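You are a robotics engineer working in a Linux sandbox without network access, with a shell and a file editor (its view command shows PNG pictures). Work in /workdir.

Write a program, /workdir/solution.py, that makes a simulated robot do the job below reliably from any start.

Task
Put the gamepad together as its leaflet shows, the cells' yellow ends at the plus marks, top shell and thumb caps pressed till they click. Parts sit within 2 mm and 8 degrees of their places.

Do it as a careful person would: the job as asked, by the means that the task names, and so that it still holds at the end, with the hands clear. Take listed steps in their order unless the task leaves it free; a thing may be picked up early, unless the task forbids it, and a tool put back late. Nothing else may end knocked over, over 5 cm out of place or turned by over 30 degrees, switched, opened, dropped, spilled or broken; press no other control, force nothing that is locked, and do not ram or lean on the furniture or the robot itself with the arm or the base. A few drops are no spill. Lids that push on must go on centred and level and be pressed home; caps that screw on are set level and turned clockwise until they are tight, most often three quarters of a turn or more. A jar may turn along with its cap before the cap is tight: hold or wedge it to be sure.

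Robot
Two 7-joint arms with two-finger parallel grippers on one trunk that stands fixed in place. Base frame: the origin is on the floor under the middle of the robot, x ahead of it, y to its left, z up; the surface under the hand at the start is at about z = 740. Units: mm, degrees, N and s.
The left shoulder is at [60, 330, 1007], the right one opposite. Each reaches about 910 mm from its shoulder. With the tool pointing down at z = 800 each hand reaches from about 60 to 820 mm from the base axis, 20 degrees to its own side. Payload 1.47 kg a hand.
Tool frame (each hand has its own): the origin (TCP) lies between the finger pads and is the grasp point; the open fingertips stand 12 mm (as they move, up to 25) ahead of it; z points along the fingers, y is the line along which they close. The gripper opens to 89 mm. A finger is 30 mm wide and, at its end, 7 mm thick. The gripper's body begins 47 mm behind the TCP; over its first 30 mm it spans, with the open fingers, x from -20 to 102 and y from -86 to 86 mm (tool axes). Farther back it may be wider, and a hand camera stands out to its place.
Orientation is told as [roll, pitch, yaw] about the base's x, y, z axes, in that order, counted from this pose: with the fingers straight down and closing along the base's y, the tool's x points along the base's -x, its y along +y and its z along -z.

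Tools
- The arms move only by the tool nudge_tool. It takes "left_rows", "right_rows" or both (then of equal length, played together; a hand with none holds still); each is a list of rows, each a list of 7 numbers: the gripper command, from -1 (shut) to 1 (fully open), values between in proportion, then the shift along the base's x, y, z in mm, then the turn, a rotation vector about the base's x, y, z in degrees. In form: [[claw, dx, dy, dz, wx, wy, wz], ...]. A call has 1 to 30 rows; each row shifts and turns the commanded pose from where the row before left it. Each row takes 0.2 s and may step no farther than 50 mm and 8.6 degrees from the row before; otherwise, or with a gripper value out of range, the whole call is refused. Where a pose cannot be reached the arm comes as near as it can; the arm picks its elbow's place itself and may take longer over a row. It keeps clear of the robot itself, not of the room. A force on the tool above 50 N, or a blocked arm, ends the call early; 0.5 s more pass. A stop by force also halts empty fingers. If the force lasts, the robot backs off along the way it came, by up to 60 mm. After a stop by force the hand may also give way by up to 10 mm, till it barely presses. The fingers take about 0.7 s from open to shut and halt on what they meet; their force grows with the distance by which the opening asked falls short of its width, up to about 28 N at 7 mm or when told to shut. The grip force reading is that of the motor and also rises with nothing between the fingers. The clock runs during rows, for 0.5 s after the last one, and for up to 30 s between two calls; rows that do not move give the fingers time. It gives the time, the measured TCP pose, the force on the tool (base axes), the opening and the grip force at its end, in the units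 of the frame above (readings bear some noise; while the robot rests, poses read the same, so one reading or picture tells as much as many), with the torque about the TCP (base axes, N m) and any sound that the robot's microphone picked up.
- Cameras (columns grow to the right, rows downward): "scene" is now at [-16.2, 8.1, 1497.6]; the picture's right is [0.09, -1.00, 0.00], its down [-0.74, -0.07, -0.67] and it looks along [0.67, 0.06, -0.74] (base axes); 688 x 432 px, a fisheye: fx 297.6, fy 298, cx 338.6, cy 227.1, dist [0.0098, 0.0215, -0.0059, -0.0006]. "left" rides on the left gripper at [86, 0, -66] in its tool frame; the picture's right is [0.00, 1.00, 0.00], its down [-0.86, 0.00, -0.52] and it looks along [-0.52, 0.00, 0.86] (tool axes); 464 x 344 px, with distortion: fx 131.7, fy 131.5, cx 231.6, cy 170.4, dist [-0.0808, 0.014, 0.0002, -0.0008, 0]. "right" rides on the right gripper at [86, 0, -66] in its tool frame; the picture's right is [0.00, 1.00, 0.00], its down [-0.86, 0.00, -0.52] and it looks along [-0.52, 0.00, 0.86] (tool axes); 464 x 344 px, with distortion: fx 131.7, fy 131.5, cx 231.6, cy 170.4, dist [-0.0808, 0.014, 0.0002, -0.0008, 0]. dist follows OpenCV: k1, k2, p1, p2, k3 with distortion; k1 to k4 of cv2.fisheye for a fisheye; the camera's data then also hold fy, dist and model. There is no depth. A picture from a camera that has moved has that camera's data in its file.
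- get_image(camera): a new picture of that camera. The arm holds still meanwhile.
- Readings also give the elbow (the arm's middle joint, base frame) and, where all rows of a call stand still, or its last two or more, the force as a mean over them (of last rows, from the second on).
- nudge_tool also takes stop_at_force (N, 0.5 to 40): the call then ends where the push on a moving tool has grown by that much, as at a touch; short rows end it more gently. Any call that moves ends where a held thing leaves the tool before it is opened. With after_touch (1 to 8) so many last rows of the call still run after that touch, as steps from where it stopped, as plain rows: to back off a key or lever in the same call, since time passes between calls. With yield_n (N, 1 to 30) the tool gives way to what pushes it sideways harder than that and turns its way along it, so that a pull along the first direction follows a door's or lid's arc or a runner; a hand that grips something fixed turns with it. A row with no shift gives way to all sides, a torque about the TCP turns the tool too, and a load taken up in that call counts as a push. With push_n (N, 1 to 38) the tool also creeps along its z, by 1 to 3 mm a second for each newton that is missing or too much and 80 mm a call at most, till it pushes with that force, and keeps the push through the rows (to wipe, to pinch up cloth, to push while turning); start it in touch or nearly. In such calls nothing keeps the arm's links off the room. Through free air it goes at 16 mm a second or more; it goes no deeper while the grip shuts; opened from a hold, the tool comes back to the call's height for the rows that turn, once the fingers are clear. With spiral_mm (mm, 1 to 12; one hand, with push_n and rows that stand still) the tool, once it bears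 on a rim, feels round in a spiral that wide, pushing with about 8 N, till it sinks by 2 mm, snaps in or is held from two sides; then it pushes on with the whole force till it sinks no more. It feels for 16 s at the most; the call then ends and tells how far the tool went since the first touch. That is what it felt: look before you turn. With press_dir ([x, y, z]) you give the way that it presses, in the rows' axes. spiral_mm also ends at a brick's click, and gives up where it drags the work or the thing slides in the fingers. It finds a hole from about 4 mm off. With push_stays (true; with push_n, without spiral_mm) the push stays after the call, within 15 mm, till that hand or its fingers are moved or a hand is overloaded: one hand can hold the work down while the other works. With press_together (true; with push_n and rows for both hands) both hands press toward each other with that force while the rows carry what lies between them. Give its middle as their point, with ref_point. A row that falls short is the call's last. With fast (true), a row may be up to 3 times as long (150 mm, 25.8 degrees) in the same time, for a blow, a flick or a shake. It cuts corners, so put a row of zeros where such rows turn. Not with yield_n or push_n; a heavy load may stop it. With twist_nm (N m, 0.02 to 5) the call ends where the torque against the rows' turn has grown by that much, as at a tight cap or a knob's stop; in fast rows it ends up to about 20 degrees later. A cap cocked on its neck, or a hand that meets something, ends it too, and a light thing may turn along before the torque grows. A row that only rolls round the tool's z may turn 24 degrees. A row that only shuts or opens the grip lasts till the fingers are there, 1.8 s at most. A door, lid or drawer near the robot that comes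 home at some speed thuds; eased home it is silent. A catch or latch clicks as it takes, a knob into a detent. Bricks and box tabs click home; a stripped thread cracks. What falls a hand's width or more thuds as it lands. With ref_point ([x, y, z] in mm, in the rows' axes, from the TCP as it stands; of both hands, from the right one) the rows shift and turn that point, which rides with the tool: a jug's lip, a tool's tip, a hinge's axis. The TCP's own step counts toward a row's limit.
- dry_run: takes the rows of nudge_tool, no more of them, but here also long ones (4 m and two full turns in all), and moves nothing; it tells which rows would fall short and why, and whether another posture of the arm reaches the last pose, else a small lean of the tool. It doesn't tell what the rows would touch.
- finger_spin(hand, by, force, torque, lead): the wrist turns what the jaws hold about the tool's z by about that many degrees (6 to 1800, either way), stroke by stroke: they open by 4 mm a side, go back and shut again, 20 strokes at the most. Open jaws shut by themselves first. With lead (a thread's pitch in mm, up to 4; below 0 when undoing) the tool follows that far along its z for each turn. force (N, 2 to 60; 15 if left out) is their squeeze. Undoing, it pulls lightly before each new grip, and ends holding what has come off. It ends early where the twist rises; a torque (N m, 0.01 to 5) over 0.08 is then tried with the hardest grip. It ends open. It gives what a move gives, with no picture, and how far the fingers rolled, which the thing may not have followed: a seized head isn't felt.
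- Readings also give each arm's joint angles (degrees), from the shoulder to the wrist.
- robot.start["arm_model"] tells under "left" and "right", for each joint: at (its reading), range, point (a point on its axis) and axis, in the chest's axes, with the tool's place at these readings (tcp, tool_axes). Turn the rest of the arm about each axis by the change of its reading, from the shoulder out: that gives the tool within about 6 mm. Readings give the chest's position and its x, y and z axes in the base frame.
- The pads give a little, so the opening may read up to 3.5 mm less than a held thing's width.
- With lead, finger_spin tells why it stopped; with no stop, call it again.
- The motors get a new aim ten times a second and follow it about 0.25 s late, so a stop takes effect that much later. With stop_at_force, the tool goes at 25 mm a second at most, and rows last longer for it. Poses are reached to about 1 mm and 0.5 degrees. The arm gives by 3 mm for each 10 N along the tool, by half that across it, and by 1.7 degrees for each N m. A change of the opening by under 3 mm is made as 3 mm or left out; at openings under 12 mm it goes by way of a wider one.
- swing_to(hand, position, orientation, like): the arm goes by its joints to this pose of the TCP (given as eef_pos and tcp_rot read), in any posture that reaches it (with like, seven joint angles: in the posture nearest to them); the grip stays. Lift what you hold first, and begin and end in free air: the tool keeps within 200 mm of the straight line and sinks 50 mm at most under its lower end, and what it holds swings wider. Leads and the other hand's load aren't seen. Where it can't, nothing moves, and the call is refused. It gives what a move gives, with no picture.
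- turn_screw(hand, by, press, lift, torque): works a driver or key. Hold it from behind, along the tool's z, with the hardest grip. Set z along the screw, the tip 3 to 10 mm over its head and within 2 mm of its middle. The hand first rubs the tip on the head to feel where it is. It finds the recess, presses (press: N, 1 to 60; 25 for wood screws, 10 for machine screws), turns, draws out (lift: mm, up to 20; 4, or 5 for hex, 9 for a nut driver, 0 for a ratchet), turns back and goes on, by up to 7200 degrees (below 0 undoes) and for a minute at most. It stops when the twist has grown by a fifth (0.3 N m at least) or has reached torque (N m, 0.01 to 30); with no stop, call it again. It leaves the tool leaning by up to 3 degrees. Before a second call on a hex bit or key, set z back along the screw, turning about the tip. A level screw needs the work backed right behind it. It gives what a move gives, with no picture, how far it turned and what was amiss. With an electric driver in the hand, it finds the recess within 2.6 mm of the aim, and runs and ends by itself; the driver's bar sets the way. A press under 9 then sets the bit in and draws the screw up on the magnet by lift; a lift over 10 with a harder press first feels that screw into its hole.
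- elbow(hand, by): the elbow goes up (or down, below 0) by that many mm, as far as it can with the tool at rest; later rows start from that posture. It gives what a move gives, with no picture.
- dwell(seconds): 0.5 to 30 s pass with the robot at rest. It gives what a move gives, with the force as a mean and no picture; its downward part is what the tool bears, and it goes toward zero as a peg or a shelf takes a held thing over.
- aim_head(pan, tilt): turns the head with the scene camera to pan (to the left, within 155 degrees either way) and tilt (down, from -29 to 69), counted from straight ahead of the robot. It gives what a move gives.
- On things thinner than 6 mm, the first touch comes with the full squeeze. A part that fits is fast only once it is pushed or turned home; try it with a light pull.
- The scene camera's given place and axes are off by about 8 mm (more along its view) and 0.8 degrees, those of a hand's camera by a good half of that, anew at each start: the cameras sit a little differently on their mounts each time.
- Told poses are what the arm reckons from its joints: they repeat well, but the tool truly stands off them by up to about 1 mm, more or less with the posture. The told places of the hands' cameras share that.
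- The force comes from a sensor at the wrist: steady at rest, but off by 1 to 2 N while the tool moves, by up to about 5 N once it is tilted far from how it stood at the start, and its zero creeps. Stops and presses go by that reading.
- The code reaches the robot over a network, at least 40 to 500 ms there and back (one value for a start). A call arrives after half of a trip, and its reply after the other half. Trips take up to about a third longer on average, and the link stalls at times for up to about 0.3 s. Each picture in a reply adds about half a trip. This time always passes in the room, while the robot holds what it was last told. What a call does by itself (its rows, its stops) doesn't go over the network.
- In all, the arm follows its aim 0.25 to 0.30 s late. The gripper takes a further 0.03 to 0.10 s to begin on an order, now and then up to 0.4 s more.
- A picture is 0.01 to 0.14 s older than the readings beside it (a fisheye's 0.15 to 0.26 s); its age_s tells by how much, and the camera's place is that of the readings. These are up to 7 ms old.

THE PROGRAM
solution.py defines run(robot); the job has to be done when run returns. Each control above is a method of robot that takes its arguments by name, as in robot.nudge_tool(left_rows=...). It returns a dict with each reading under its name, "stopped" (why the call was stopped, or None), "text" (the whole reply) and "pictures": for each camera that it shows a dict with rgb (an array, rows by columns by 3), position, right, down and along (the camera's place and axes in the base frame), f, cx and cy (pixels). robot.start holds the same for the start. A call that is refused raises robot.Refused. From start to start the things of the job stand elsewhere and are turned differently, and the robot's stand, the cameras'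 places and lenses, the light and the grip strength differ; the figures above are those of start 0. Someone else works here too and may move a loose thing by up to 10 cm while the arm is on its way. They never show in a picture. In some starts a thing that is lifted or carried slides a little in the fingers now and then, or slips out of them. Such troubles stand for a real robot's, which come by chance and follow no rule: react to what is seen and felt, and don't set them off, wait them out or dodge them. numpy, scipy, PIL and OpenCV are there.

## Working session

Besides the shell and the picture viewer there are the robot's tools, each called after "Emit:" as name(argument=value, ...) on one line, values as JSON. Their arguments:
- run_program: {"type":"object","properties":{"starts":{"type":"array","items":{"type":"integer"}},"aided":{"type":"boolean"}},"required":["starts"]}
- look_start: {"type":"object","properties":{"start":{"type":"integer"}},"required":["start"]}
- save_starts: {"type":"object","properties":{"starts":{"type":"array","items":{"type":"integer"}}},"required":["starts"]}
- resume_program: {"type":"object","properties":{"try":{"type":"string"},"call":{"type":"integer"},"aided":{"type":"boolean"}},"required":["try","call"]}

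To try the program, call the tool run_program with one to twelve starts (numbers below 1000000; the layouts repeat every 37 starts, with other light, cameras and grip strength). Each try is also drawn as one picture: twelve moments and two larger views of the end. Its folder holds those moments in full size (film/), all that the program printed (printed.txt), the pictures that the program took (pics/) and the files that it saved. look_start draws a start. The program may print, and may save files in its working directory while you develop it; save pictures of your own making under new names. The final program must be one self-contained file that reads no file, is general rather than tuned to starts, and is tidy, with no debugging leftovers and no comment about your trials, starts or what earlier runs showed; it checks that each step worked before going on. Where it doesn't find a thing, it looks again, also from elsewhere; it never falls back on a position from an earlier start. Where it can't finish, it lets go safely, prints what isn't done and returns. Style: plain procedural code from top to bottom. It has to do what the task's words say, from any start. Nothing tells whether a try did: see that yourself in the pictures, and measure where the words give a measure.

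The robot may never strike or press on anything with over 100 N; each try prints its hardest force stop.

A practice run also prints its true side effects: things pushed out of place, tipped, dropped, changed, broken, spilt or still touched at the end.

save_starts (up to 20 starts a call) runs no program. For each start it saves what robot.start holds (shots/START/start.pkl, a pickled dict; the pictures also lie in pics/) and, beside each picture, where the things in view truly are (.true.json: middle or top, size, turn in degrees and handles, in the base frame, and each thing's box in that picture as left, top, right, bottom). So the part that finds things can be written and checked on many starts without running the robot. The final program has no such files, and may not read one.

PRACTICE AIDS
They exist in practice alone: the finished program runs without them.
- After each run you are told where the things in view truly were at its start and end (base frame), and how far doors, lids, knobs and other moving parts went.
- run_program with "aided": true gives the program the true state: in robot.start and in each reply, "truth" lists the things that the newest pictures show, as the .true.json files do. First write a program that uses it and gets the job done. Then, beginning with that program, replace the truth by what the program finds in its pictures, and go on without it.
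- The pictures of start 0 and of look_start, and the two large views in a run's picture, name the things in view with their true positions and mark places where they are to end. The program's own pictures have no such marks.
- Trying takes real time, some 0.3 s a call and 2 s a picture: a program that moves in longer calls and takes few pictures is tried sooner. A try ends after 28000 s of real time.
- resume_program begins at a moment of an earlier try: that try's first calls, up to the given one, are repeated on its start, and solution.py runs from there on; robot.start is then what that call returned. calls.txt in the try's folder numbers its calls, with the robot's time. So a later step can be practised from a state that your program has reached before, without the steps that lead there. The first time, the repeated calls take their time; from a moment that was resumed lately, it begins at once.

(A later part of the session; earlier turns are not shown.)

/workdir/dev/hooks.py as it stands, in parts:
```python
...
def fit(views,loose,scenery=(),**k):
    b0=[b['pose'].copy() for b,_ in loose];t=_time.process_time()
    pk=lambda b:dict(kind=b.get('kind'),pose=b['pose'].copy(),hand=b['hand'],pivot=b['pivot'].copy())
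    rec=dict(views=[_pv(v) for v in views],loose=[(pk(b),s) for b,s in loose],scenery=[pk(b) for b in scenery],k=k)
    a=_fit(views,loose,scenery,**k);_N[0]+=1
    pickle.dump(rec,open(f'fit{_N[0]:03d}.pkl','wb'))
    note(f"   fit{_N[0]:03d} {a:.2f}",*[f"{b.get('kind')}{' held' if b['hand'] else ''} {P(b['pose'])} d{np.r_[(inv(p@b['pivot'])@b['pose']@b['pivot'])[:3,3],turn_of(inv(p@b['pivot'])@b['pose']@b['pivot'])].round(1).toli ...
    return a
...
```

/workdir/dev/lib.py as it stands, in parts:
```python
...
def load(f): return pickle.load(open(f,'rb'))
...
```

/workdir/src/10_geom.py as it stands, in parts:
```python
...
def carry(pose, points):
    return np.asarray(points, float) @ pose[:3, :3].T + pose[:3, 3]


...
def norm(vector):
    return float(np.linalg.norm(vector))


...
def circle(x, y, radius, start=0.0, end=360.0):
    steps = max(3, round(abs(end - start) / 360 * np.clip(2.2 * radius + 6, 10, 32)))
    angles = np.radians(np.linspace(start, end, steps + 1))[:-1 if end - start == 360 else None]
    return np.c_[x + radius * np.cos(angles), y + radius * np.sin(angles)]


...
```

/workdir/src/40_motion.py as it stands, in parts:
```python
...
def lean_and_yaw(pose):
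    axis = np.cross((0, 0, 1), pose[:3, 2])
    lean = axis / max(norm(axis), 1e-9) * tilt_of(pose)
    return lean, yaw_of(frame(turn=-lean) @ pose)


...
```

```bash
cd /workdir && cat src/20_models.py src/30_vision.py
```

```text
# ---------------------------------------------------------------- what the things look like
# Each thing's frame lies in its underside: x to the player's right, y away from the player.

PALE, WHITE, STEEL, GOLD = (0.98, 0.97, 0.94), (1.1, 1.1, 1.1), (1.0, 1.0, 1.0), (0.85, 0.62, 0.2)
SLATE, COAL, GREEN = (0.42, 0.44, 0.5), (0.22, 0.22, 0.24), (0.25, 0.5, 0.32)
TEAL, YELLOW, BLUE = (0.2, 0.62, 0.56), (1.0, 0.8, 0.22), (0.25, 0.42, 0.68)
ORANGE, RED, PURPLE = (0.85, 0.44, 0.22), (0.85, 0.27, 0.23), (0.47, 0.32, 0.68)
CROSS = ((1, 0), (0, 1), (-1, 0), (0, -1))
FLOOR, RIM, POSTS, BOARD_TOP = 3.0, 11.8, 14.7, 2.2


def shell_outline():
    half = np.vstack([circle(32.6, -20, 5.6, 90, 17), circle(58.07, -26.34, 18.42, 191, 366),
                      [(70.3, 12.3)], circle(61.07, 35.88, 8.55, 0, 90)])
    return np.vstack([half, half[::-1] * (-1, 1)])


def fixture_faces():
    faces = block(oblong(0, 1, 87.25, 56.6), -8, 0.3, PALE)
    for side in (-1, 1):
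        for x, y in ((76.4, 22.4), (39.9, 50.75), (20.05, -20.85)):
            faces += solid(circle(side * x, y, 5.8), [(0, 0), (0, 7.2), (-0.8, 8.2)], COAL)
    return faces


def lower_shell_faces():
    def ring(x, y, radius, top):
        return swept(circle(x, y, radius), [(1.9, FLOOR), (1.9, top), (0.3, top), (0, top - 1), (0, FLOOR)], SLATE)

    outline = shell_outline()
    faces = (swept(outline, [(0, 0), (0, RIM), (-2.3, RIM)], SLATE) + flat(grown(outline, -2.3), FLOOR, SLATE)
             + swept(outline, [(-2.3, RIM), (-2.3, FLOOR)], COAL) + ring(0, 1.7, 9.7, 7.1))
    for side in (-1, 1):
        faces += ring(side * 57.5, -26.45, 10.6, 8.9) + block(circle(side * 56.9, 35.6, 2.55), FLOOR, POSTS, SLATE)
        faces += block(circle(side * 52, 0.6, 4), FLOOR, POSTS, SLATE)
        faces += solid(circle(side * 52, 0.6, 1.63), [(0, POSTS), (0, 17.8), (-0.8, 20.3)], SLATE)
        slot = side * 27
        for end in (-1, 1):
            faces += block(oblong(slot + end * 23.5, 24.6, 0.66, 4.9), FLOOR, 10.7, SLATE, STEEL)
            for y in (17.7, 31.5):
                faces += block(oblong(slot + end * 15, y, 1.8, 1), FLOOR, 8.65, COAL, SLATE)
        for mark in ((slot + 18.9, 37, 2.2, 0.4), (slot + 18.9, 37, 0.4, 2.2), (slot + 21.7, 24.6, 1.2, 4.5)):
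            faces += flat(oblong(*mark), FLOOR + 0.2, GOLD)
    return faces


def board_faces():
    def walls(outline):
        return swept(outline, [(1.55, BOARD_TOP), (1.55, 6.05), (0.4, 6.05), (0, 5.9), (0, BOARD_TOP)], WHITE)

    face = BOARD_TOP + 0.3
    faces = block(oblong(0, 0, 64.7, 24.9), 0, BOARD_TOP, GREEN) + walls(oblong(0, 15.9, 16.45, 5.05))
    faces += walls(oblong(-49, 8, 13.55, 13.55)) + walls(oblong(49, 8, 14, 14, 4.8))
    for x in (-10, 0, 10):
        faces += flat(circle(x, 15.9, 3), face, GOLD)
    for side in (-1, 1):
        faces += walls(oblong(side * 19, -11.3, 12.6, 11.25, 6.4))
        faces += flat(circle(side * 52, -15, 2.15), face, (0.1, 0.15, 0.1))
        for x, y in CROSS:
            faces += flat(circle(side * 49 + 8 * x, 8 + 8 * y, 3), face, GOLD)
        for strip in range(-2, 3):
            faces += flat(oblong(side * 19.85 + 2.5 * strip, -11.15, 0.7, 6), face, GOLD)
        for x, y in ((26, 13.85), (41, -17)):
            faces += block(oblong(side * x, y, 3.45, 3.45), BOARD_TOP, 3.5, COAL)
    return faces


def speaker_faces():
    return (solid(circle(0, 0, 8.95), [(0, 0), (0, 8.65), (-0.7, 9.35)], ORANGE)
            + flat(circle(0, 0, 6.6), 9.45, (0.26, 0.26, 0.28)))


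def motor_faces():
    return (block(circle(0, 0, 10.1), 0, 12.9, (1.35, 1.35, 1.3), (0.75, 0.72, 0.68))
            + block(circle(0, 0, 8.25, -12.75, 192.75), 14.65, 19.6, (0.8, 0.58, 0.13)))


def cell_faces():
    faces = (block(circle(0, 0, 5.15), -21.5, 9.2, BLUE) + block(circle(0, 0, 5.15), 9.2, 21.2, YELLOW)
             + block(circle(0, 0, 1.8), 21.2, 22.2, STEEL))
    return moved(faces, frame((0, 0, 5.15), turn=(0, 90, 0)))


def stick_faces():
    return (block(oblong(0, 0, 11.9, 10.4, 6), 0, 2.8, (0.17, 0.26, 0.5))
            + block(oblong(-1.2, -0.1, 6.5, 6.5), 2.8, 14.55, (1.1, 0.95, 0.85), (0.85, 0.72, 0.65))
            + flat(circle(-1.2, -0.1, 5.5), 14.65, (0.3, 0.2, 0.2))
            + block(oblong(-9.15, -0.1, 1.45, 4.4), 2.8, 13.75, TEAL)
            + block(oblong(-1.2, 7.85, 4.4, 1.45), 2.8, 13.75, TEAL)
            + block(oblong(7.3, -0.1, 2.2, 4.05), 2.8, 7.6, (0.25, 0.35, 0.45))
            + block(oblong(-1.2, -0.1, 1.15, 1.3), 14.55, 22.6, (0.36, 0.32, 0.32)))


def direction_pad_faces():
    return (block(oblong(0, 0, 12.85, 12.85), 0, 1.8, (0.27, 0.27, 0.28))
            + block(circle(0, 0, 11.2), 1.8, 17.4, (0.3, 0.3, 0.31))
            + block(oblong(0, 0, 10.85, 3.5), 17.4, 20.15, (0.47, 0.48, 0.53))
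            + block(oblong(0, 0, 3.5, 10.85), 17.4, 20.15, (0.47, 0.48, 0.53)))


def button_pad_faces():
    faces = block(oblong(0, 0, 13.45, 13.45, 3.9), 0, 2.05, (0.8, 0.8, 0.8))
    for (x, y), colour in zip(CROSS, ((1.0, 0.5, 0.2), TEAL, YELLOW, (0.3, 0.48, 0.8))):
        faces += solid(circle(8.45 * x, 8.45 * y, 4.05), [(0, 2.05), (0, 18.55), (-0.8, 20.45)], colour)
    return faces


def menu_strip_faces():
    faces = block(oblong(0, 0, 15.85, 4.35), 0, 1.7, PURPLE) + block(oblong(0, 0, 12.5, 3), 1.7, 16.25, PURPLE)
    for x in (-10, 0, 10):
        faces += block(circle(x, 0, 2.7), 16.25, 18.6, PURPLE)
    return faces


def top_shell_faces():
    holes = [circle(-48.95, 23.45, 12.65), circle(-19, 4.5, 9.6), circle(19, 4.5, 9.6),
             np.vstack([circle(11.2, 31.4, 3.9, -90, 90), circle(-11.2, 31.4, 3.9, 90, 270)])]
    holes += [circle(48.95 + 8.55 * x, 23.45 + 8.55 * y, 4.9) for x, y in CROSS]
    faces = swept(shell_outline(), [(0.15, 0), (0.15, 20.9), (-0.25, 21.9)], WHITE)
    faces += flat(grown(shell_outline(), -0.25), 21.9, WHITE, holes)
    for hole in holes:
        faces += swept(hole, [(0, 21.9), (0, 19.9)], (0.9, 0.9, 0.9)) + flat(hole, 19.9, (0.15, 0.2, 0.15))
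    return faces


def thumb_cap_faces():
    profile = [(-0.7, 0), (-0.7, 1.2), (-2, 3), (-4.5, 4.5), (-4.5, 9.5), (0, 10.6), (0, 13.5), (-1.15, 14.6)]
    return solid(circle(0, 0, 8.95), profile, RED)


def finger_faces():
    """One finger, with its tip at z = 0 and its pad in the plane y = 0."""
    return block(oblong(0, 3.3, 14.5, 3.3), 0.8, 42, COAL) + block(oblong(0, 10, 9, 3.4), 10, 42, COAL)
# ---------------------------------------------------------------- drawing and fitting
# A body is a dict: mesh, pose, hand (None, or the hand in whose frame the pose is) and
# pivot (the frame, within the body, along and about whose axes a fit moves it).
# A view is a dict: hand, image, tool (pose), camera (lens, mount and blur, shared by views).

FINE = 3            # drawn points per pixel, each way
CLEAR_ROWS = 228    # rows below this one show the gripper's links and body
PATCH = 8


def new_camera(picture, mount):
    lens = np.array([[picture["f"], 0, picture["cx"]], [0, picture["fy"], picture["cy"]], [0, 0, 1]])
    dist = np.array(picture["dist"], float)
    height, width = picture["rgb"].shape[:2]
    grid = np.dstack(np.meshgrid(np.arange(width), np.arange(height))).astype(np.float32)
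    rays = cv2.undistortPointsIter(grid.reshape(-1, 1, 2), lens, dist, None, None, (1, 30, 0))
    rays = cv2.resize(rays.reshape(height, width, 2), None, fx=FINE, fy=FINE)
    return dict(lens=lens, dist=dist, mount=mount, blur=0.8, width=width,
                ray_x=rays[..., 0].copy(), ray_y=rays[..., 1].copy())


def project(camera, points):
    """Pixels of points given in the camera's frame."""
    k1, k2, p1, p2, k3 = camera["dist"]
    depth = np.maximum(points[..., 2], 1.0)
    x, y = points[..., 0] / depth, points[..., 1] / depth
    r2 = np.minimum(x * x + y * y, 9.0)
    scale = 1 + r2 * (k1 + r2 * (k2 + r2 * k3))
    bent = np.stack([x * scale + 2 * p1 * x * y + p2 * (r2 + 2 * x * x),
                     y * scale + 2 * p2 * x * y + p1 * (r2 + 2 * y * y)], -1)
    return bent * np.diag(camera["lens"])[:2] + camera["lens"][:2, 2]


def balanced(rgb):
    """Scale the colours so that the bench's pale surfaces read about 1."""
    pixels = rgb[:CLEAR_ROWS:3, ::3].reshape(-1, 3).astype(np.float32)
    level = pixels.min(1)
    pale = pixels[(level >= np.percentile(level, 80)) & (level <= np.percentile(level, 95))]
    return rgb.astype(np.float32) / np.maximum(np.median(pale, 0), 1)


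def seen_pose(view, body):
    """The body's pose in the camera's frame."""
    in_tool = body["pose"] if body["hand"] else inv(view["tool"]) @ body["pose"]
    return inv(view["camera"]["mount"]) @ in_tool


def window(view, bodies, scale):
    """The part of the picture that holds these bodies, as left, top, right, bottom."""
    points = np.vstack([carry(seen_pose(view, body), body["mesh"]["points"]) for body in bodies])
    pixels = project(view["camera"], points[points[:, 2] > 10])
    if not len(pixels):
        return None
    low = np.maximum(pixels.min(0) - 8 * scale, 0) // scale * scale
    high = np.minimum(pixels.max(0) + 8 * scale, (view["camera"]["width"], CLEAR_ROWS)) // scale * scale
    return (*low.astype(int), *high.astype(int)) if (high - low).min() >= PATCH * scale else None


def draw(view, bodies, box):
    """Colour, nearness (1 / depth) and body number of every drawn point in the box."""
    left, top, right, bottom = (FINE * edge for edge in box)
    camera = view["camera"]
    ray_x, ray_y = camera["ray_x"][top:bottom, left:right], camera["ray_y"][top:bottom, left:right]
    near = np.zeros(ray_x.shape, np.float32)
    face_at = np.zeros(ray_x.shape, np.int32)
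    colours, owners = [np.zeros((1, 3), np.float32)], [[-1]]
    for number, body in enumerate(bodies):
        shape, pose = body["mesh"], seen_pose(view, body)
        points, normals = carry(pose, shape["points"]), shape["normals"] @ pose[:3, :3].T
        offsets = (normals * points[shape["first"]]).sum(1)
        pixels = np.clip((project(camera, points) + 0.5) * FINE - 0.5 - (left, top), -9999, 9999)
        low = np.maximum(np.minimum.reduceat(pixels, shape["first"]), 0).astype(int)
        high = np.minimum(np.maximum.reduceat(pixels, shape["first"]) + 2, near.shape[::-1]).astype(int)
        ahead = np.maximum.reduceat(points[:, 2], shape["first"]) > 15
        shown = (offsets < -0.5) & (high > low).all(1) & ahead
        pixels, base = np.round(pixels * 16).astype(np.int32), sum(map(len, colours))
        for face in np.flatnonzero(shown):
            (x0, y0), (x1, y1) = low[face], high[face]
            mask = np.zeros((y1 - y0, x1 - x0), np.uint8)
            corner = np.int32((16 * x0, 16 * y0))
            cv2.fillPoly(mask, [pixels[a:b] - corner for a, b in shape["spans"][face]], 1, shift=4)
            a, b, c = (normals[face] / offsets[face]).tolist()
            here = a * ray_x[y0:y1, x0:x1] + b * ray_y[y0:y1, x0:x1] + c
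            mask = (here > near[y0:y1, x0:x1]) & mask.view(bool)
            np.copyto(near[y0:y1, x0:x1], here, where=mask)
            np.copyto(face_at[y0:y1, x0:x1], base + face, where=mask)
        up = normals @ (view["tool"] @ camera["mount"])[2, :3]
        colours.append(shape["colours"] * np.float32(0.6 + 0.4 * up[:, None]))
        owners.append([number] * len(up))
    colours = np.vstack(colours)
    bare = view["image"][box[1]:box[3], box[0]:box[2]][face_at[1::FINE, 1::FINE] == 0]
    colours[0] = np.median(bare, 0) if len(bare) else 1
    return colours[face_at], near, np.concatenate(owners)[face_at]


def softened(image, view, scale):
    sigma = view["camera"]["blur"] if scale == 1 else 0.8
    return cv2.GaussianBlur(image, (0, 0), sigma).reshape(*image.shape[:2], -1)


def shrunk(image, by):
    return cv2.resize(image, (image.shape[1] // by, image.shape[0] // by), interpolation=cv2.INTER_AREA)


def slopes(view, bodies, box, scale, drawing, motions):
    """How the drawn picture changes with each motion: (body number or None for the camera, axis)."""
    colour, near, owner = drawing
    camera, step = view["camera"], FINE * scale
    result = np.zeros((near.shape[0] // step, near.shape[1] // step, 3, len(motions)), np.float32)
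    for across, (down, right) in enumerate(((0, 1), (1, 0))):
        jump = colour[down:, right:] - colour[:len(near) - down, :near.shape[1] - right]
        rows, cols = np.nonzero(jump[..., 1])
        jump = jump[rows, cols]
        later = near[rows + down, cols + right] > near[rows, cols]
        rows, cols = rows + down * later, cols + right * later
        at = (rows + FINE * box[1], cols + FINE * box[0])
        points = np.c_[camera["ray_x"][at], camera["ray_y"][at], np.ones(len(rows))] / near[rows, cols, None]
        start, flow = project(camera, points)[:, across], np.zeros((len(rows), len(motions)), np.float32)
        pull = np.stack([project(camera, points + 0.1 * axis)[:, across] - start for axis in np.eye(3)], 1) / 0.1
        for column, (number, axis) in enumerate(motions):
            pose = np.eye(4) if number is None else seen_pose(view, bodies[number]) @ bodies[number]["pivot"]
            along = pose[:3, axis % 3]
            shift = along if axis < 3 else np.radians(np.cross(along, points - pose[:3, 3]))
            flow[:, column] = (pull * shift).sum(1) * (-1 if number is None else owner[rows, cols] == number)
        change = jump[:, :, None] * flow[:, None, :] * (-1 / (step * scale))
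        np.add.at(result, (rows // step, cols // step), change)
    return softened(result.reshape(*result.shape[:2], -1), view, scale).reshape(result.shape)


def patches(image, keep=None):
    cut = np.lib.stride_tricks.sliding_window_view(image, (PATCH, PATCH), (0, 1))[::PATCH // 2, ::PATCH // 2]
    return cut if keep is None else cut[keep].reshape(-1, *cut.shape[2:-2], PATCH * PATCH)


def compare(view, bodies, subjects, motions, scale):
    """Set the drawing against the picture, patch by patch, each with a gain and offset of its own.

    Gives the normal equations for the motions, and how well the subjects' edges agree (0 to 1).
    """
    box = window(view, bodies[:subjects], scale)
    nothing = np.zeros((len(motions),) * 2), np.zeros(len(motions)), 0.0
    if box is None:
        return nothing
    drawing = draw(view, bodies, box)
    model = softened(shrunk(drawing[0], FINE * scale), view, scale)
    image = view["image"][box[1]:box[3], box[0]:box[2]]
    if scale > 1:
        image = softened(shrunk(image, scale), view, scale)
    slope = slopes(view, bodies, box, scale, drawing, motions)
    cover = shrunk(np.float32((drawing[2] >= 0) & (drawing[2] < subjects)), FINE * scale)
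    keep = ((patches(np.abs(slope).max((2, 3)))[..., 2:-2, 2:-2].max((2, 3)) > 0.004 / scale)
            & (patches(cover).mean((2, 3)) > 0.1))
    if keep.sum() < 3:
        return nothing
    model, image, slope = patches(model, keep), patches(image, keep), patches(slope, keep)
    expected = np.clip(image.mean((1, 2)) / model.mean((1, 2)), 0.4, 1.5)[:, None, None]
    model, image, slope = (part - part.mean(-1, keepdims=True) for part in (model, image, slope))
    stiffness = 0.05
    power = (model * model).sum(-1, keepdims=True) + stiffness
    gain = ((model * image).sum(-1, keepdims=True) + stiffness * expected) / power
    gain = np.maximum(gain, 0.15)
    miss = image - gain * model
    slope = gain[..., None] * (slope - model[:, :, None] * ((slope @ model[..., None]) / power[..., None]))
    weight = 1 / (0.02 ** 2 + (miss * miss).mean((1, 2))) / 60
    slope = np.moveaxis(slope, 2, 1).reshape(len(weight), len(motions), -1)
    normal = np.tensordot(weight, slope @ slope.transpose(0, 2, 1), 1)
    force = weight @ (slope @ miss.reshape(len(weight), -1, 1))[..., 0]
    strength = (model * model).sum((1, 2))
    match = (model * image).sum((1, 2)) / np.sqrt(strength * ((image * image).sum((1, 2)) + 0.1 * strength + 1e-6))
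    return normal, force, float(np.average(match, weights=np.sqrt(strength) + 1e-6))


def fit(views, loose, scenery=(), scales=(2, 1), mount=None):
    """Move the loose bodies, given as (body, six spreads in mm and degrees), onto the pictures.

    With mount (six spreads), the camera's place on the hand is fitted too.
    Gives the agreement, from 0 to 1.
    """
    bodies = [body for body, _ in loose] + list(scenery)
    spreads = [(number, spread) for number, (_, spread) in enumerate(loose)] + [(None, mount or ())]
    motions = [(number, axis) for number, spread in spreads for axis in np.flatnonzero(spread)]
    prior = np.diag([1 / value ** 2 for _, spread in spreads for value in spread if value])
    travelled, agreement = np.zeros(len(motions)), 0.0
    for scale in scales:
        for _ in range(8):
            parts = [compare(view, bodies + view["fingers"], len(loose), motions, scale) for view in views]
            normal, force, agreement = (sum(values) for values in zip(*parts))
            step = np.linalg.solve(normal + prior, force - prior @ travelled)
            travelled += step
            for number, _ in spreads:
                change = np.zeros(6)
                for value, (owner, axis) in zip(step, motions):
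                    change[axis] += value * (owner == number)
                change = frame(change[:3], turn=change[3:])
                if number is None:
                    views[0]["camera"]["mount"] = views[0]["camera"]["mount"] @ change
                else:
                    body = bodies[number]
                    body["pose"] = body["pose"] @ body["pivot"] @ change @ inv(body["pivot"])
            if np.abs(step).max() < 0.06 * scale ** 2:
                break
    return agreement / len(views)
```

```bash
cd /workdir; cat dev/capa.py dev/capx.py dev/lib.py dev/vf.py dev/sm.py dev/inhand.py; ls runs
```

```text
from lib import *
import re,matplotlib;matplotlib.use('Agg');import matplotlib.pyplot as plt
pts=[]
for run in sorted(glob.glob('/workdir/runs/020*')):
    t=open(run+'/log.txt').read()
    for blk in t.split('STEP ')[1:]:
        if 'cap' not in blk[:10]: continue
        rel=None;last=None;out=[]
        for l in blk.split('\n'):
            m=re.match(r'\s+fit(\d+) (\S+) thumb cap held',l)
            if m:
                r=load(f'{run}/fit{m[1]}.pkl');v=r['views'][0];tr=load(f"{run}/pic{v['pic']:03d}.pkl")['truth']
                cap=min([x for x in tr if 'cap' in x['name']],key=lambda x:norm(x['centre'][:2]-v['tool'][:2,3]))
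                st=[x for x in tr if 'stick m' in x['name'] and norm(np.subtract(x['centre'],cap['centre'])[:2])<10]
                rel=None if not st else np.array(cap['centre'][:2])-v['tool'][:2,3]-st[0]['centre'][:2]
                out.append(f"| tilt{cap['tilt']} w{v['width']} st{st[0]['tilt'] if st else None}")
                cur=[]
            m=re.match(r"\s+c\d+ \[(\S+) (\S+) (\S+).*'stop_at_force': 3",l)
            if m: last=np.array([float(m[1]),float(m[2])])
            if 'TOUCH' in l and rel is not None:
                h=float(l.split()[-2]);pts.append((*(last+rel),h));cur.append(last+rel)
                if len(cur)==1: out.append(f"first{cur[0].round(1)}")
                if h<4: out.append(f"IN{cur[-1].round(1)}")
        print(run[-7:],blk[:9],*out)
pts=np.array(pts);plt.figure(figsize=(6,6));plt.plot(*pts[pts[:,2]>4,:2].T,'k.');plt.plot(*pts[pts[:,2]<4,:2].T,'ro');plt.grid();plt.axis('equal');plt.savefig('a.png',dpi=80)
from types import SimpleNamespace
import glob
def tpose(t): return frame((*t['centre'][:2],t['foot_top_z'][0]),t['yaw'])
def restore(robot,run,fitno,picno):
    rig=SimpleNamespace(robot=robot,reading=robot.start,claw={'left':-0.5,'right':-1.},camera={},built={},aim={},zero={'left':0.,'right':0.},working='right')
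    r=pickle.load(open(f'{run}/fit{fitno:03d}.pkl','rb'));p=pickle.load(open(f'{run}/pic{r["views"][0]["pic"]:03d}.pkl','rb'))
    rig.camera['right']=new_camera(p['pic'],r['views'][0]['mount'])
    rig.zero['right']=float([l for l in open(run+'/log.txt') if l.startswith('CAL right')][0].split('(')[-1].split(')')[0])
    for i,b in enumerate([r['loose'][0][0]]+r['scenery']):
        if not b['hand']: rig.built[b['kind'] if b['kind'] not in rig.built else b['kind']+str(i)]=new_thing(b['kind'],b['pose'])
    for h in SIDE: rig.aim[h]=hand_pose(rig,h)
    return rig
def run(robot):
    s,n=(21,64) if robot.start['right_eef_pos'][1]>0 else (7,67)
    run=f'/workdir/runs/011_start{s}';rig=restore(robot,run,n,0);hand='right'
    caps={21:[(772,-147),(769,-199)],7:[(773,-248),(768,-299)]}[s]
    name,kd,host,pl=STEPS[-1];c=caps[1]
    for k in range(3):
        part=new_thing(kd,frame((*c,744),-93));hst=rig.built[host];place=frame(pl)
        pick(rig,hand,part,hst['pose']@place)
        if opening(rig,hand)>10: break
        grip(rig,hand,28);move(rig,hand,rise(rig,hand,850));v=look(rig,hand);c=min([t['centre'][:2] for t in v['truth'] if 'cap' in t['name']],key=lambda p:p[1])
    host=hst
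    for pl in (STEPS[-1][3],STEPS[-2][3]):
      for dx,dy in ((0,0),(-1,1),(1.5,1),(0,-2)):
        place=frame(pl)
        goal=lambda:host['pose']@place@inv(part['pose'])
        travel(rig,hand,shifted(goal(),z=15),20)
        view=look(rig,hand);follow(rig,[view],host,[part]);fit([view],[(part,(0.4,0.3,0.8,1,1.5,0))],scenery(rig,part))
        target=goal();note('TARGET',P(target),P(view['tool']),[(t['centre'],t['yaw'],t['tilt']) for t in view['truth'] if 'cap' in t['name'] or 'stick m' in t['name']])
        move(rig,hand,shifted(target,dx,dy,10),step=4)
        move(rig,hand,shifted(target,dx,dy,-1),step=1.0,stop_at_force=3)
        b=hand_pose(rig,hand)[:3,3]-target[:3,3];t0=rig.reading['time_s']
        push(rig,hand,5,1.0,spiral_mm=3)
        note('PROBE',b.round(1),(hand_pose(rig,hand)[:3,3]-target[:3,3]).round(1),round(rig.reading['time_s']-t0,1),rig.reading['text'].split('time_s')[0][:300].replace('\n',' '))
        look(rig,hand)
        move(rig,hand,rise(rig,hand,target[2,3]+10),step=4)
import sys,glob,os,pickle,time
for _f in sorted(glob.glob('/workdir/src/*.py')): exec(compile(open(_f).read(),_f,'exec'))
np.set_printoptions(precision=2, suppress=True, linewidth=200)
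def load(f): return pickle.load(open(f,'rb'))
def P(pose): return f"[{pose[0,3]:.2f} {pose[1,3]:.2f} {pose[2,3]:.2f} | {lean_and_yaw(pose)[0][0]:.2f} {lean_and_yaw(pose)[0][1]:.2f} {lean_and_yaw(pose)[1]:.2f}]"
_C={}
def mkview(v,cams=None,run=None):
    if isinstance(v['pic'],int):
        d=load(f"{run}/pic{v['pic']:03d}.pkl");v=dict(v,pic=d['pic'],truth=d['truth'],n=v['pic'])
    h=v['hand'];w=v['width']
    if h not in _C: _C[h]=new_camera(v['pic'],v['mount'])
    cam=dict(_C[h],mount=v['mount'].copy()) if cams is None else cams.setdefault(h,dict(_C[h],mount=v['mount'].copy()))
    return dict(hand=h,image=balanced(v['pic']['rgb']),tool=v['tool'],camera=cam,fingers=fingers_at(h,w),width=w,pic=v['pic'],truth=v.get('truth'),n=v.get('n'))
def fingers_at(h,w): return [dict(mesh=FINGER,hand=h,pose=frame(yaw=y)@frame((0,w/2,-tip_drop(w)))) for y in(0,180)]
def mkthing(b): return dict(new_thing(b['kind'],b['pose'].copy()),hand=b['hand'],pivot=b['pivot'])
def loadfit(f):
    r=load(f);cams={}
    return [mkview(v,cams,os.path.dirname(f)) for v in r['views']],[(mkthing(b),s) for b,s in r['loose']],[mkthing(b) for b in r['scenery'] if b['kind']],r['k']
def overlay(view,bodies,n=1):
    box=window(view,bodies[:n],1)
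    if box is None: return []
    col,near,own=draw(view,bodies+view['fingers'],box)
    im=cv2.resize(view['image'][box[1]:box[3],box[0]:box[2]],None,fx=3,fy=3,interpolation=cv2.INTER_CUBIC)
    g=lambda x:(255*np.clip(x/1.25,0,1)**.65).astype('u1')[...,::-1].copy()
    e=np.zeros(own.shape,bool);e[:,1:]|=np.abs(col[:,1:,1]-col[:,:-1,1])>.03;e[1:]|=np.abs(col[1:,:,1]-col[:-1,:,1])>.03
    a=g(im);b=a.copy();b[e]=(b[e]*.4+np.array([255,0,255])*.6)
    return [a[::-1,::-1],b[::-1,::-1]]
def tile(ims,nc,w,h):
    T=[]
    for im in ims:
        s=min(w/im.shape[1],h/im.shape[0]);im=cv2.resize(im,None,fx=s,fy=s,interpolation=cv2.INTER_AREA if s<1 else cv2.INTER_CUBIC)
        t=np.zeros((h,w,3),'u1');t[:im.shape[0],:im.shape[1]]=im[:h,:w];T.append(t)
    while len(T)%nc:T.append(T[0]*0)
    return np.vstack([np.hstack(T[i:i+nc]) for i in range(0,len(T),nc)])
# usage: vf.py run ncols size fit numbers...   (re-runs the fits and shows picture + overlay)
from lib import *
run=glob.glob(f'/workdir/runs/{sys.argv[1]}*')[0];nc=int(sys.argv[2]);sz=int(sys.argv[3]);ims=[]
for n in sys.argv[4:]:
    V,L,S,k=loadfit(f'{run}/fit{int(n):03d}.pkl')
    a=fit(V,L,S,**k);print(n,np.round(a,2),[(b['kind'],P(b['pose'])) for b,_ in L])
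    for v in V[-2:]:
        o=overlay(v,[b for b,_ in L]+S,len(L))
        if o:
            o[0]=cv2.putText(o[0].copy(),n,(2,12),0,.45,(0,0,255),1);ims+=o
cv2.imwrite('/workdir/dev/a.png',tile(ims,nc,sz,sz))
# usage: sm.py runprefix  - one line per step that was not plain
import sys,glob,re
for run in [r for a in sys.argv[1:] for r in sorted(glob.glob(f'/workdir/runs/{a}*'))]:
    print('==',run.split('/')[-1]);t=open(run+'/log.txt').read()
    plain=[]
    for blk in t.split('STEP ')[1:]:
        L=blk.split('\n');name,call=re.match(r'(.*) call (\d+)',L[0]).groups();o=[]
        for l in L[1:]:
            l=l.strip()
            if l.startswith('TOUCH'): o.append('t'+l.split()[-2])
            elif l.startswith('PROBE'): o.append('p'+l.split()[1])
            elif l.startswith(('AGAIN','FAILED','LOST','NOTE')): o.append(re.sub(r'\s+',' ',l).replace('.0,',',').replace('.0]',']'))
            elif l.startswith('SEATED False'): o.append('X')
            elif 'left the tool' in l: o.append('DROP'+l.split(' F[')[0].split('|')[0])
            elif 'heard' in l: o.append(l.split('heard:')[1].split()[0].upper())
            elif 'stopped' in l and 'touch' not in l: o.append('STOP('+l.split('hand):')[-1][:50]+')')
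        if len(o)==2 and o[0][0]=='t' and o[1][0]=='p': plain.append(f'{o[0][1:]}/{o[1][1:]}')
        else: print(f' {name} c{call}:',' '.join(o)[:600])
    print(' plain',*plain)
# usage: inhand.py thr runprefix...   true in-hand place (middle) against the expected and the fitted one
from lib import *
NAMES={'speaker':'speaker','motor':'rumble motor','cell':'battery cell','board':'gamepad board','stick module':'plug-in stick module','direction pad':'direction pad','menu strip':'menu key strip','button pad':'button pad','top shell':'top shell','thumb cap':'red thumb cap','lower shell':'lower shell'}
thr=float(sys.argv[1]);S={}
for run in [r for a in sys.argv[2:] for r in sorted(glob.glob(f'/workdir/runs/{a}*'))]:
    for f in sorted(glob.glob(run+'/fit*.pkl')):
        r=load(f);b=r['loose'][0][0]
        if not b['hand']: continue
        v=r['views'][0];tr=load(f"{run}/pic{v['pic']:03d}.pkl")['truth']
        if not tr: continue
        mid=(0,0,KINDS[b['kind']]['height']/2);exp=carry(b['pose'],mid)
        c=[t for t in tr if t['name']==NAMES[b['kind']]]
        if not c: print(run[-10:],f[-7:-4],b['kind'],'not in truth');continue
        t=min(c,key=lambda t:norm(carry(inv(v['tool']),t['centre'])-exp));d=carry(inv(v['tool']),t['centre'])-exp
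        S.setdefault(b['kind'],[]).append(d)
        if norm(d)>thr or t['tilt']>2.5: print(run[-10:],f[-7:-4],b['kind'],d.round(1),'tilt',t['tilt'],'yaw',t['yaw'],'w',v['width'])
for k,d in S.items(): print(k,len(d),np.median(d,0).round(1),np.std(d,0).round(1))
002_start1
004_start0
005_start0
006_start2
007_start2
008_start2
009_start2
010_start2
010_start3
010_start4
011_start10
011_start2
011_start21
011_start7
012_start21
013_start21
014_start21
015_start2
016_start2
017_start2
018_start10
019_start10
020_start13
020_start17
020_start21
020_start25
020_start30
020_start4
```

```bash
cd /workdir/dev && export OMP_NUM_THREADS=1 OPENBLAS_NUM_THREADS=1 && python3 - <<'E'
s=open('capa.py').read()
s=s.replace("import re,matplotlib;matplotlib.use('Agg');import matplotlib.pyplot as plt","import re")
s=s[:s.index("pts=np.array(pts)")]+'''
im=np.full((600,600,3),255,'u1')
for k in range(-3,4):
    cv2.line(im,(300+k*90,0),(300+k*90,600),(200,200,200));cv2.line(im,(0,300+k*90),(600,300+k*90),(200,200,200))
for x,y,h in pts: cv2.circle(im,(int(300-y*90),int(300-x*90)),7 if h<4 else 3,(0,0,255) if h<4 else (0,0,0),-1)
cv2.imwrite('a.png',im)
'''
open('capa.py','w').write(s)
E
python3 capa.py; grep -A75 "STEP left cap" ../runs/020_start4/log.txt | cut -c1-170 | head -80
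```

```text
start13 left cap  | tilt1 w18.0 st0 first[-1.2 -0.3] IN[ 0.  -0.3]
start13 right cap | tilt0 w18.0 st0 first[-1.3  0.9] | tilt1 w18.0 st0 first[-2.8 -0.1] | tilt1 w18.0 st0 first[-2.6  1.2]
start17 left cap  | tilt0 w18.1 st0 first[ 2.4 -0.3] | tilt0 w18.1 st0 first[1.3 0.5] IN[0.9 1.6]
start17 right cap | tilt0 w18.1 st0 first[-1.8  1.9] | tilt1 w18.1 st0 first[-1.8  2. ] | tilt1 w18.1 st0 first[-1.5  2.5]
start21 left cap  | tilt0 w18.0 st0 first[-0.5 -1.1] | tilt0 w18.0 st0 first[-0.8 -1.1] | tilt1 w18.0 st0 first[ 0.1 -1.8]
start21 right cap | tilt0 w18.0 st0 first[-1.2 -0.2] | tilt1 w18.0 st0 first[-2.3 -0.3] | tilt2 w18.0 st0 first[-2.2 -0.7] | tilt0 w18.0 st0 first[-2.1 -0.4] | tilt0 w18.0 st0 first[-1.2 -1. ] | tilt1 w18.0 st0 first[-2.3 -1.4]
start25 left cap  | tilt0 w18.2 st0 first[0.3 2.6] | tilt0 w18.2 st0 first[-1.8  1.8] | tilt1 w18.2 st0 first[-1.   0.7] | tilt0 w18.2 st0 first[-0.3  1.2] | tilt0 w18.2 st0 first[-0.7  0.5] | tilt1 w18.2 st0 first[-0.5  0.4]
start25 right cap | tilt0 w18.2 st0 first[-0.2  1.6] | tilt1 w18.2 st0 first[-0.2  2.4] IN[0.9 1.7]
start30 left cap  | tilt0 w18.1 st0 first[-0.3  1. ] | tilt0 w18.1 st0 first[-1.9  0.4] | tilt1 w18.1 st0 first[-1.5  0.4] IN[-0.6  0.5]
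start30 right cap | tilt0 w18.1 st0 first[2. 1.] IN[0.9 0.7]
```

View /workdir/dev/a.png

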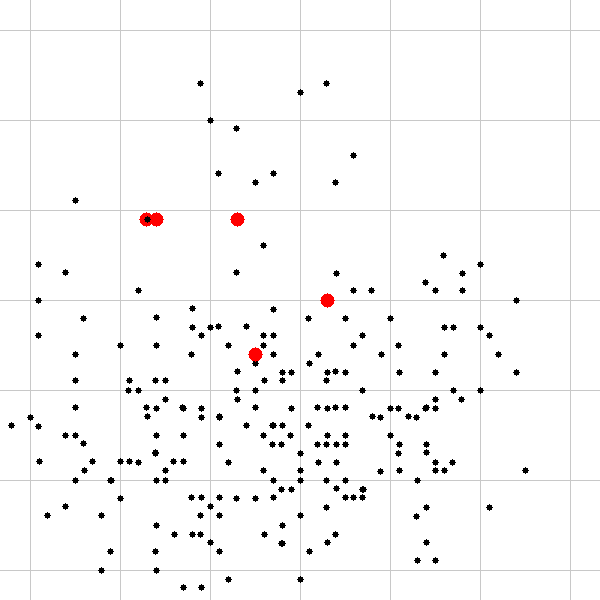

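```bash
cd /workdir/dev && export OMP_NUM_THREADS=1 OPENBLAS_NUM_THREADS=1 && cat > capb.py <<'E'
from lib import *
import re
for run in sorted(glob.glob('/workdir/runs/020*')):
    t=open(run+'/log.txt').read()
    for blk in t.split('STEP ')[1:]:
        if 'cap' not in blk[:10]: continue
        L=blk.split('\n');k=0
        for i,l in enumerate(L):
            m=re.match(r'\s+fit(\d+) (\S+) thumb cap held',l)
            if m and k<2:
                k+=1
                n=int(m[1]);r=load(f'{run}/fit{n:03d}.pkl');v=r['views'][0];tr=load(f"{run}/pic{v['pic']:03d}.pkl")['truth']
                cap=min([x for x in tr if 'cap' in x['name']],key=lambda x:norm(x['centre'][:2]-v['tool'][:2,3]))
                st=[x for x in tr if 'stick m' in x['name'] and norm(np.subtract(x['centre'],cap['centre'])[:2])<10]
                ts=[x for x in tr if 'top shell' in x['name']]
                f=lambda l:np.array(re.search(r'\[(\S+) (\S+) (\S+) \|',l).groups(),float)
                before=v['tool']@r['loose'][0][0]['pose'];after=carry(v['tool'],f(l))
                s0=load(f'{run}/fit{n-1:03d}.pkl')['loose'][0][0]['pose'];s1=f(L[i-1])
                print(run[-7:],blk[:5],n,'handyaw',round(lean_and_yaw(v['tool'])[1]),'cap est-true',(before[:2,3]-cap['centre'][:2]).round(1),(after[:2]-cap['centre'][:2]).round(1),'stick',*([(s0[:2,3]-st[0]['centre'][:2]).round(1),(s1[:2]-st[0]['centre'][:2]).round(1)] if st else []),'top',(f(L[i-2])[:2]-ts[0]['centre'][:2]).round(1) if ts else None, l.split(' d[')[1][:-1])
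print(cap,st)
E
python3 capb.py
```

```text
start13 left  69 handyaw -90 cap est-true [-0.5  0.9] [-0.5  0.7] stick [-0.8  0.1] [-0.8  0.1] top [-0.4  0.2] -0.0, 0.1, 0.0, -0.3, -0.9, -0.0
start13 right 75 handyaw -89 cap est-true [-0.6  0.8] [-0.7  0.2] stick [-2.9  1.1] [-2.9  1.1] top [-0.3  0.7] 0.5, -0.1, 0.6, -0.3, -0.8, -0.0
start13 right 78 handyaw -89 cap est-true [-0.4  0. ] [-0.5 -0.1] stick [-3.   0.1] [-3.1  0.1] top [-0.4  0.7] 0.0, -0.0, 0.1, -0.4, -0.2, -0.0
start17 left  66 handyaw -89 cap est-true [ 0.9 -1. ] [ 1.2 -1.2] stick [ 2.8 -2. ] [ 2.8 -1.9] top [ 1.4 -0.6] 0.3, 0.3, 0.2, 0.3, 0.2, -0.0
start17 left  69 handyaw -89 cap est-true [ 0.7 -1.4] [ 0.9 -1.5] stick [ 1.7 -1.7] [ 1.7 -1.7] top [ 1.2 -0.3] 0.2, 0.2, 0.2, 0.1, 0.3, 0.0
start17 right 75 handyaw -90 cap est-true [ 0.8 -1.1] [ 1.1 -1.8] stick [-1.1  0.3] [-1.1  0.3] top [ 0.8 -0.8] 0.5, 0.2, 0.6, 0.0, -0.6, -0.0
start17 right 78 handyaw -90 cap est-true [ 0.8 -1.8] [ 0.8 -1.8] stick [-0.9 -0.6] [-0.9 -0.6] top [ 1.  -0.6] 0.0, 0.1, 0.1, 0.0, -0.0, -0.0
start21 left  76 handyaw 90 cap est-true [-0.1  0. ] [-0.5  0.4] stick [-0.8 -1.8] [-0.8 -1.8] top [-0.1  0.1] 0.4, 0.3, 0.4, 0.3, -0.1, 0.0
start21 left  79 handyaw 90 cap est-true [-0.2  0.2] [-0.2  0.1] stick [-0.9 -1.6] [-0.9 -1.5] top [-0.2  0.4] 0.0, 0.0, 0.0, 0.0, 0.1, -0.0
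start21 right 87 handyaw -90 cap est-true [-0.6 -0.1] [-0.5 -0.7] stick [-1.6 -0.8] [-1.7 -0.8] top [0.2 1.2] 0.4, 0.1, 0.5, -0.1, -1.1, -0.0
start21 right 90 handyaw -90 cap est-true [ 0.4 -1.3] [ 0.6 -1.4] stick [-1.4 -2.2] [-1.4 -2.2] top [0.5 0.8] -0.0, 0.2, 0.1, -0.1, -0.6, -0.0
start25 left  91 handyaw -88 cap est-true [-0.6 -1.2] [-0.7 -1.1] stick [-0.6  1.4] [-0.6  1.4] top [-0.1 -0.3] -0.1, -0.1, -0.1, -0.2, -0.4, 0.0
start25 left  94 handyaw -88 cap est-true [ 0.1 -1.2] [ 0.  -1.2] stick [-1.2  0.3] [-1.2  0.3] top [ 0.3 -0.4] -0.1, 0.0, -0.1, -0.2, -0.6, 0.0
start25 right 113 handyaw -89 cap est-true [-0.2 -0.2] [-0.4 -0.8] stick [-0.6  0.2] [-0.6  0.1] top [0.  0.1] 0.5, -0.2, 0.5, -0.4, -0.4, -0.0
start25 right 116 handyaw -89 cap est-true [-0.3 -1.3] [-0.2 -1.3] stick [-0.4  0.2] [-0.5  0.2] top [0.1 0.3] -0.1, 0.1, 0.0, -0.1, -0.2, 0.0
start30 left  76 handyaw -89 cap est-true [-0.8  0.7] [-0.8  0.7] stick [-1.3  0.3] [-1.3  0.3] top [-0.5  0.1] 0.0, -0.0, -0.0, 0.3, -0.1, -0.0
start30 left  79 handyaw -88 cap est-true [-0.1  0.5] [-0.1  0.5] stick [-1.9  0.1] [-1.9  0.1] top [-0.1 -0.1] 0.0, -0.0, 0.0, 0.2, -0.1, -0.0
start30 right 88 handyaw -88 cap est-true [-0.7  0.2] [-0.7 -0.5] stick [0.5 0.6] [0.5 0.6] top [-0.7  0.9] 0.5, 0.0, 0.7, 0.2, -0.7, -0.0
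{'name': 'red thumb cap', 'centre': [538.0, 63.0, 805.0], 'size': [18.0, 18.0, 15.0], 'yaw': -88.0, 'tilt': 0, 'foot_top_z': [797.0, 812.0]} [{'name': 'plug-in stick module', 'centre': [536.0, 62.0, 776.0], 'size': [24.0, 21.0, 24.0], 'yaw': -89.0, 'tilt': 0, 'foot_top_z': [764.0, 788.0]}]
```

```bash
cd /workdir/runs && grep -A22 "STEP speaker" 020_start17/log.txt | cut -c1-260; echo; grep -A16 "STEP speaker" 011_start21/log.txt | cut -c1-260; echo;  grep -A16 "STEP speaker" 020_start21/log.txt | cut -c1-260; sed -n 40,56p 020_start17/calls.txt | cut -c1-200
```

```text
STEP speaker call 43 t 77.9 real 102
   fit005 0.83 speaker [564.9 282.1 744.0 | 0.0 0.0 -93.0] d[-0.1, -0.1, -0.0, 0.0, 0.0, -0.0]
   fit006 0.81 speaker [564.8 282.1 744.3 | 0.0 0.0 -93.0] d[0.0, -0.2, 0.3, 0.0, 0.0, -0.0]
  c48 [566.3 281.5 772.5 | 0.0 0.0 176.8] F[0.4, -0.1, 0.1] w28.9 {'stop_at_force': 5} 
  c49 [566.3 281.5 772.6 | 0.0 0.0 176.8] F[0.5, 0.3, 0.4] w17.0  
  c51 [551.8 189.2 803.0 | 0.1 -0.0 178.5] F[0.1, -0.1, -0.2] w0.0  stopped in row 6 (left hand): the held thing left the tool; the commanded pose is now the measured one
   SEATED False left
  c52 [552.0 189.4 803.3 | 0.0 0.0 178.5] F[0.3, 0.0, -0.1] w4.1  
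   AGAIN speaker [550. 189. 775.] [567.0, 201.0, 745.0] 48.0 tilt 180 [740.0, 750.0]
FAILED speaker
STEP left motor call 57 t 100.7 real 131
   fit007 0.68 motor [600.3 306.6 744.0 | 0.0 0.0 -90.3] d[-0.5, -0.7, 0.0, 0.0, 0.0, 2.7]
   fit008 0.46 motor [600.4 306.4 743.9 | 0.0 0.0 -91.4] d[0.2, 0.1, -0.1, 0.0, 0.0, -1.0]
  c62 [600.1 307.0 776.1 | -0.0 -0.1 88.7] F[0.0, -0.2, 0.1] w31.1 {'stop_at_force': 5} 
  c63 [600.0 307.0 776.0 | -0.0 -0.1 88.7] F[-0.2, -0.1, 0.1] w19.6  
   fit009 0.82 lower shell [530.1 80.1 748.4 | 0.1 -0.0 -89.8] d[0.0, -0.2, 0.4, 0.0, 0.1, 0.0]
   fit010 0.43 motor held [-0.4 0.3 -32.3 | 0.6 -1.3 179.4] d[-0.0, 0.2, -0.2, 0.5, -1.3, -0.6]
  c68 [504.0 138.7 786.3 | -1.1 -0.6 90.7] F[0.1, 0.0, -0.2] w19.6 {'stop_at_force': 3} 
   TOUCH [0.6 0.1] 3.0 3.0
   SEATED True left
  c69 [504.0 138.5 786.4 | -1.3 -0.7 90.7] F[0.1, 0.2, 0.2] w24.4  
   fit011 0.63 motor [504.0 137.0 750.6 | -1.1 2.7 -95.0] d[0.3, 1.0, -0.4, -2.6, -1.2, -5.2]
  c75 [503.9 137.2 794.7 | -0.0 0.1 90.1] F[-0.1, 0.0, 0.4] w0.0 {'stop_at_force': 3} stopped in row 12 (left hand): touch

STEP speaker left call 43 t 75.2 real 84
   fit005 0.82 speaker [688.0 212.5 744.0 | 0.0 0.0 -93.0] d[-0.6, 0.9, -0.0, 0.0, 0.0, -0.0]
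   fit006 0.74 speaker [688.1 212.4 744.9 | 0.0 0.0 -93.0] d[0.1, 0.1, 0.9, 0.0, 0.0, -0.0]
  c48 [690.2 212.4 773.2 | 0.1 -0.0 176.9] F[0.1, -0.1, 0.1] w28.1 {'stop_at_force': 5} 
  c49 [690.1 212.4 773.3 | 0.1 -0.0 176.9] F[0.0, -0.1, 0.4] w17.2  
  c51 [633.7 30.7 790.9 | 0.0 0.0 179.9] F[0.2, 0.0, 0.3] w0.0  stopped in row 8 (left hand): the held thing left the tool; the commanded pose is now the measured one
FAILED
STEP left motor left call 53 t 89.9 real 97
   fit007 0.64 motor [723.5 237.1 744.0 | 0.0 0.0 -90.5] d[-1.2, 0.5, 0.0, 0.0, 0.0, 2.5]
   fit008 0.35 motor [723.5 236.5 743.7 | 0.0 0.0 -91.4] d[0.7, 0.0, -0.3, 0.0, 0.0, -0.9]
  c58 [723.0 237.1 774.8 | 0.0 0.0 88.7] F[0.4, 0.0, 0.2] w30.4 {'stop_at_force': 5} 
  c59 [723.4 237.2 775.8 | 0.0 0.0 88.7] F[0.2, 0.2, 0.3] w19.6  
   fit009 0.80 lower shell [630.5 30.3 748.4 | 0.1 -0.0 -89.8] d[0.1, -0.2, 0.4, 0.0, 0.1, -0.0]
   fit010 0.27 motor held [-0.2 0.1 -31.2 | 0.1 -0.9 179.3] d[0.4, 0.1, 0.9, 0.1, -0.9, -0.6]
  c64 [604.0 88.3 785.6 | -1.0 -0.1 90.7] F[0.0, -0.1, 0.0] w19.6 {'stop_at_force': 4} 
  c65 [604.1 88.3 785.8 | -1.1 -0.1 90.7] F[0.2, 0.0, 0.3] w24.4  
   fit011 0.51 motor [603.2 87.0 749.3 | -2.1 2.5 -88.7] d[0.2, -0.4, -1.3, -2.6, -2.0, 1.3]

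STEP speaker call 43 t 74.0 real 94
   fit005 0.82 speaker [687.9 212.1 744.0 | 0.0 0.0 -93.0] d[-0.2, 0.9, -0.0, 0.0, 0.0, -0.0]
   fit006 0.76 speaker [687.9 212.3 744.2 | 0.0 0.0 -93.0] d[-0.2, -0.0, 0.2, 0.0, 0.0, -0.0]
  c48 [690.1 212.3 771.9 | -0.1 -0.1 177.2] F[0.0, 0.0, 0.4] w28.8 {'stop_at_force': 5} 
  c49 [690.1 212.3 771.7 | -0.1 -0.1 177.2] F[0.2, 0.0, 0.3] w17.6  
   fit007 0.81 lower shell [630.6 30.3 748.3 | 0.1 0.2 -90.0] d[0.1, -0.1, 0.3, -0.2, 0.1, 0.0]
   fit008 0.34 speaker held [2.8 -0.0 -27.0 | -0.3 -1.6 89.8] d[0.3, -0.0, 0.5, -0.2, -1.5, -0.0]
  c54 [634.5 30.3 783.1 | -0.2 -1.6 -179.8] F[0.0, 0.1, 0.2] w17.6 {'stop_at_force': 3} 
   TOUCH [ 0.2 -0.1] 5.0 5.1
   SEATED True left
  c55 [634.5 30.2 783.0 | -0.2 -1.6 -179.8] F[0.0, 0.0, 0.1] w23.2  
   fit009 0.72 speaker [632.4 30.8 751.9 | -0.5 1.0 -90.0] d[-0.5, 0.1, 0.8, -1.0, -0.5, 0.0]
  c61 [635.2 30.1 784.9 | 0.0 0.0 90.0] F[0.4, -0.1, 0.8] w0.0 {'stop_at_force': 3} stopped in row 13 (left hand): touch
   PROBE 0.0
   RESULT [-0.4 0.1 0.0 | 0.0 0.0 0.0] [([632.0, 30.0, 756.0], -90.0, 0, [751.0, 761.0])]
STEP left motor call 62 t 105.0 real 132
   fit010 0.63 motor [723.4 237.7 744.0 | 0.0 0.0 -91.3] d[-1.7, 0.3, 0.0, 0.0, 0.0, 1.7]
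40 72.7 s nudge_tool
41 74.8 s nudge_tool
42 76.6 s nudge_tool
43 77.9 s nudge_tool
44 84.4 s nudge_tool
45 84.5 s get_image
46 86.3 s nudge_tool
47 86.4 s get_image
48 87.9 s nudge_tool
49 89.0 s nudge_tool
50 90.4 s nudge_tool
51 92.1 s nudge_tool
52 93.1 s nudge_tool
53 94.6 s nudge_tool
54 98.9 s nudge_tool
55 99.0 s get_image
56 100.7 s nudge_tool
```

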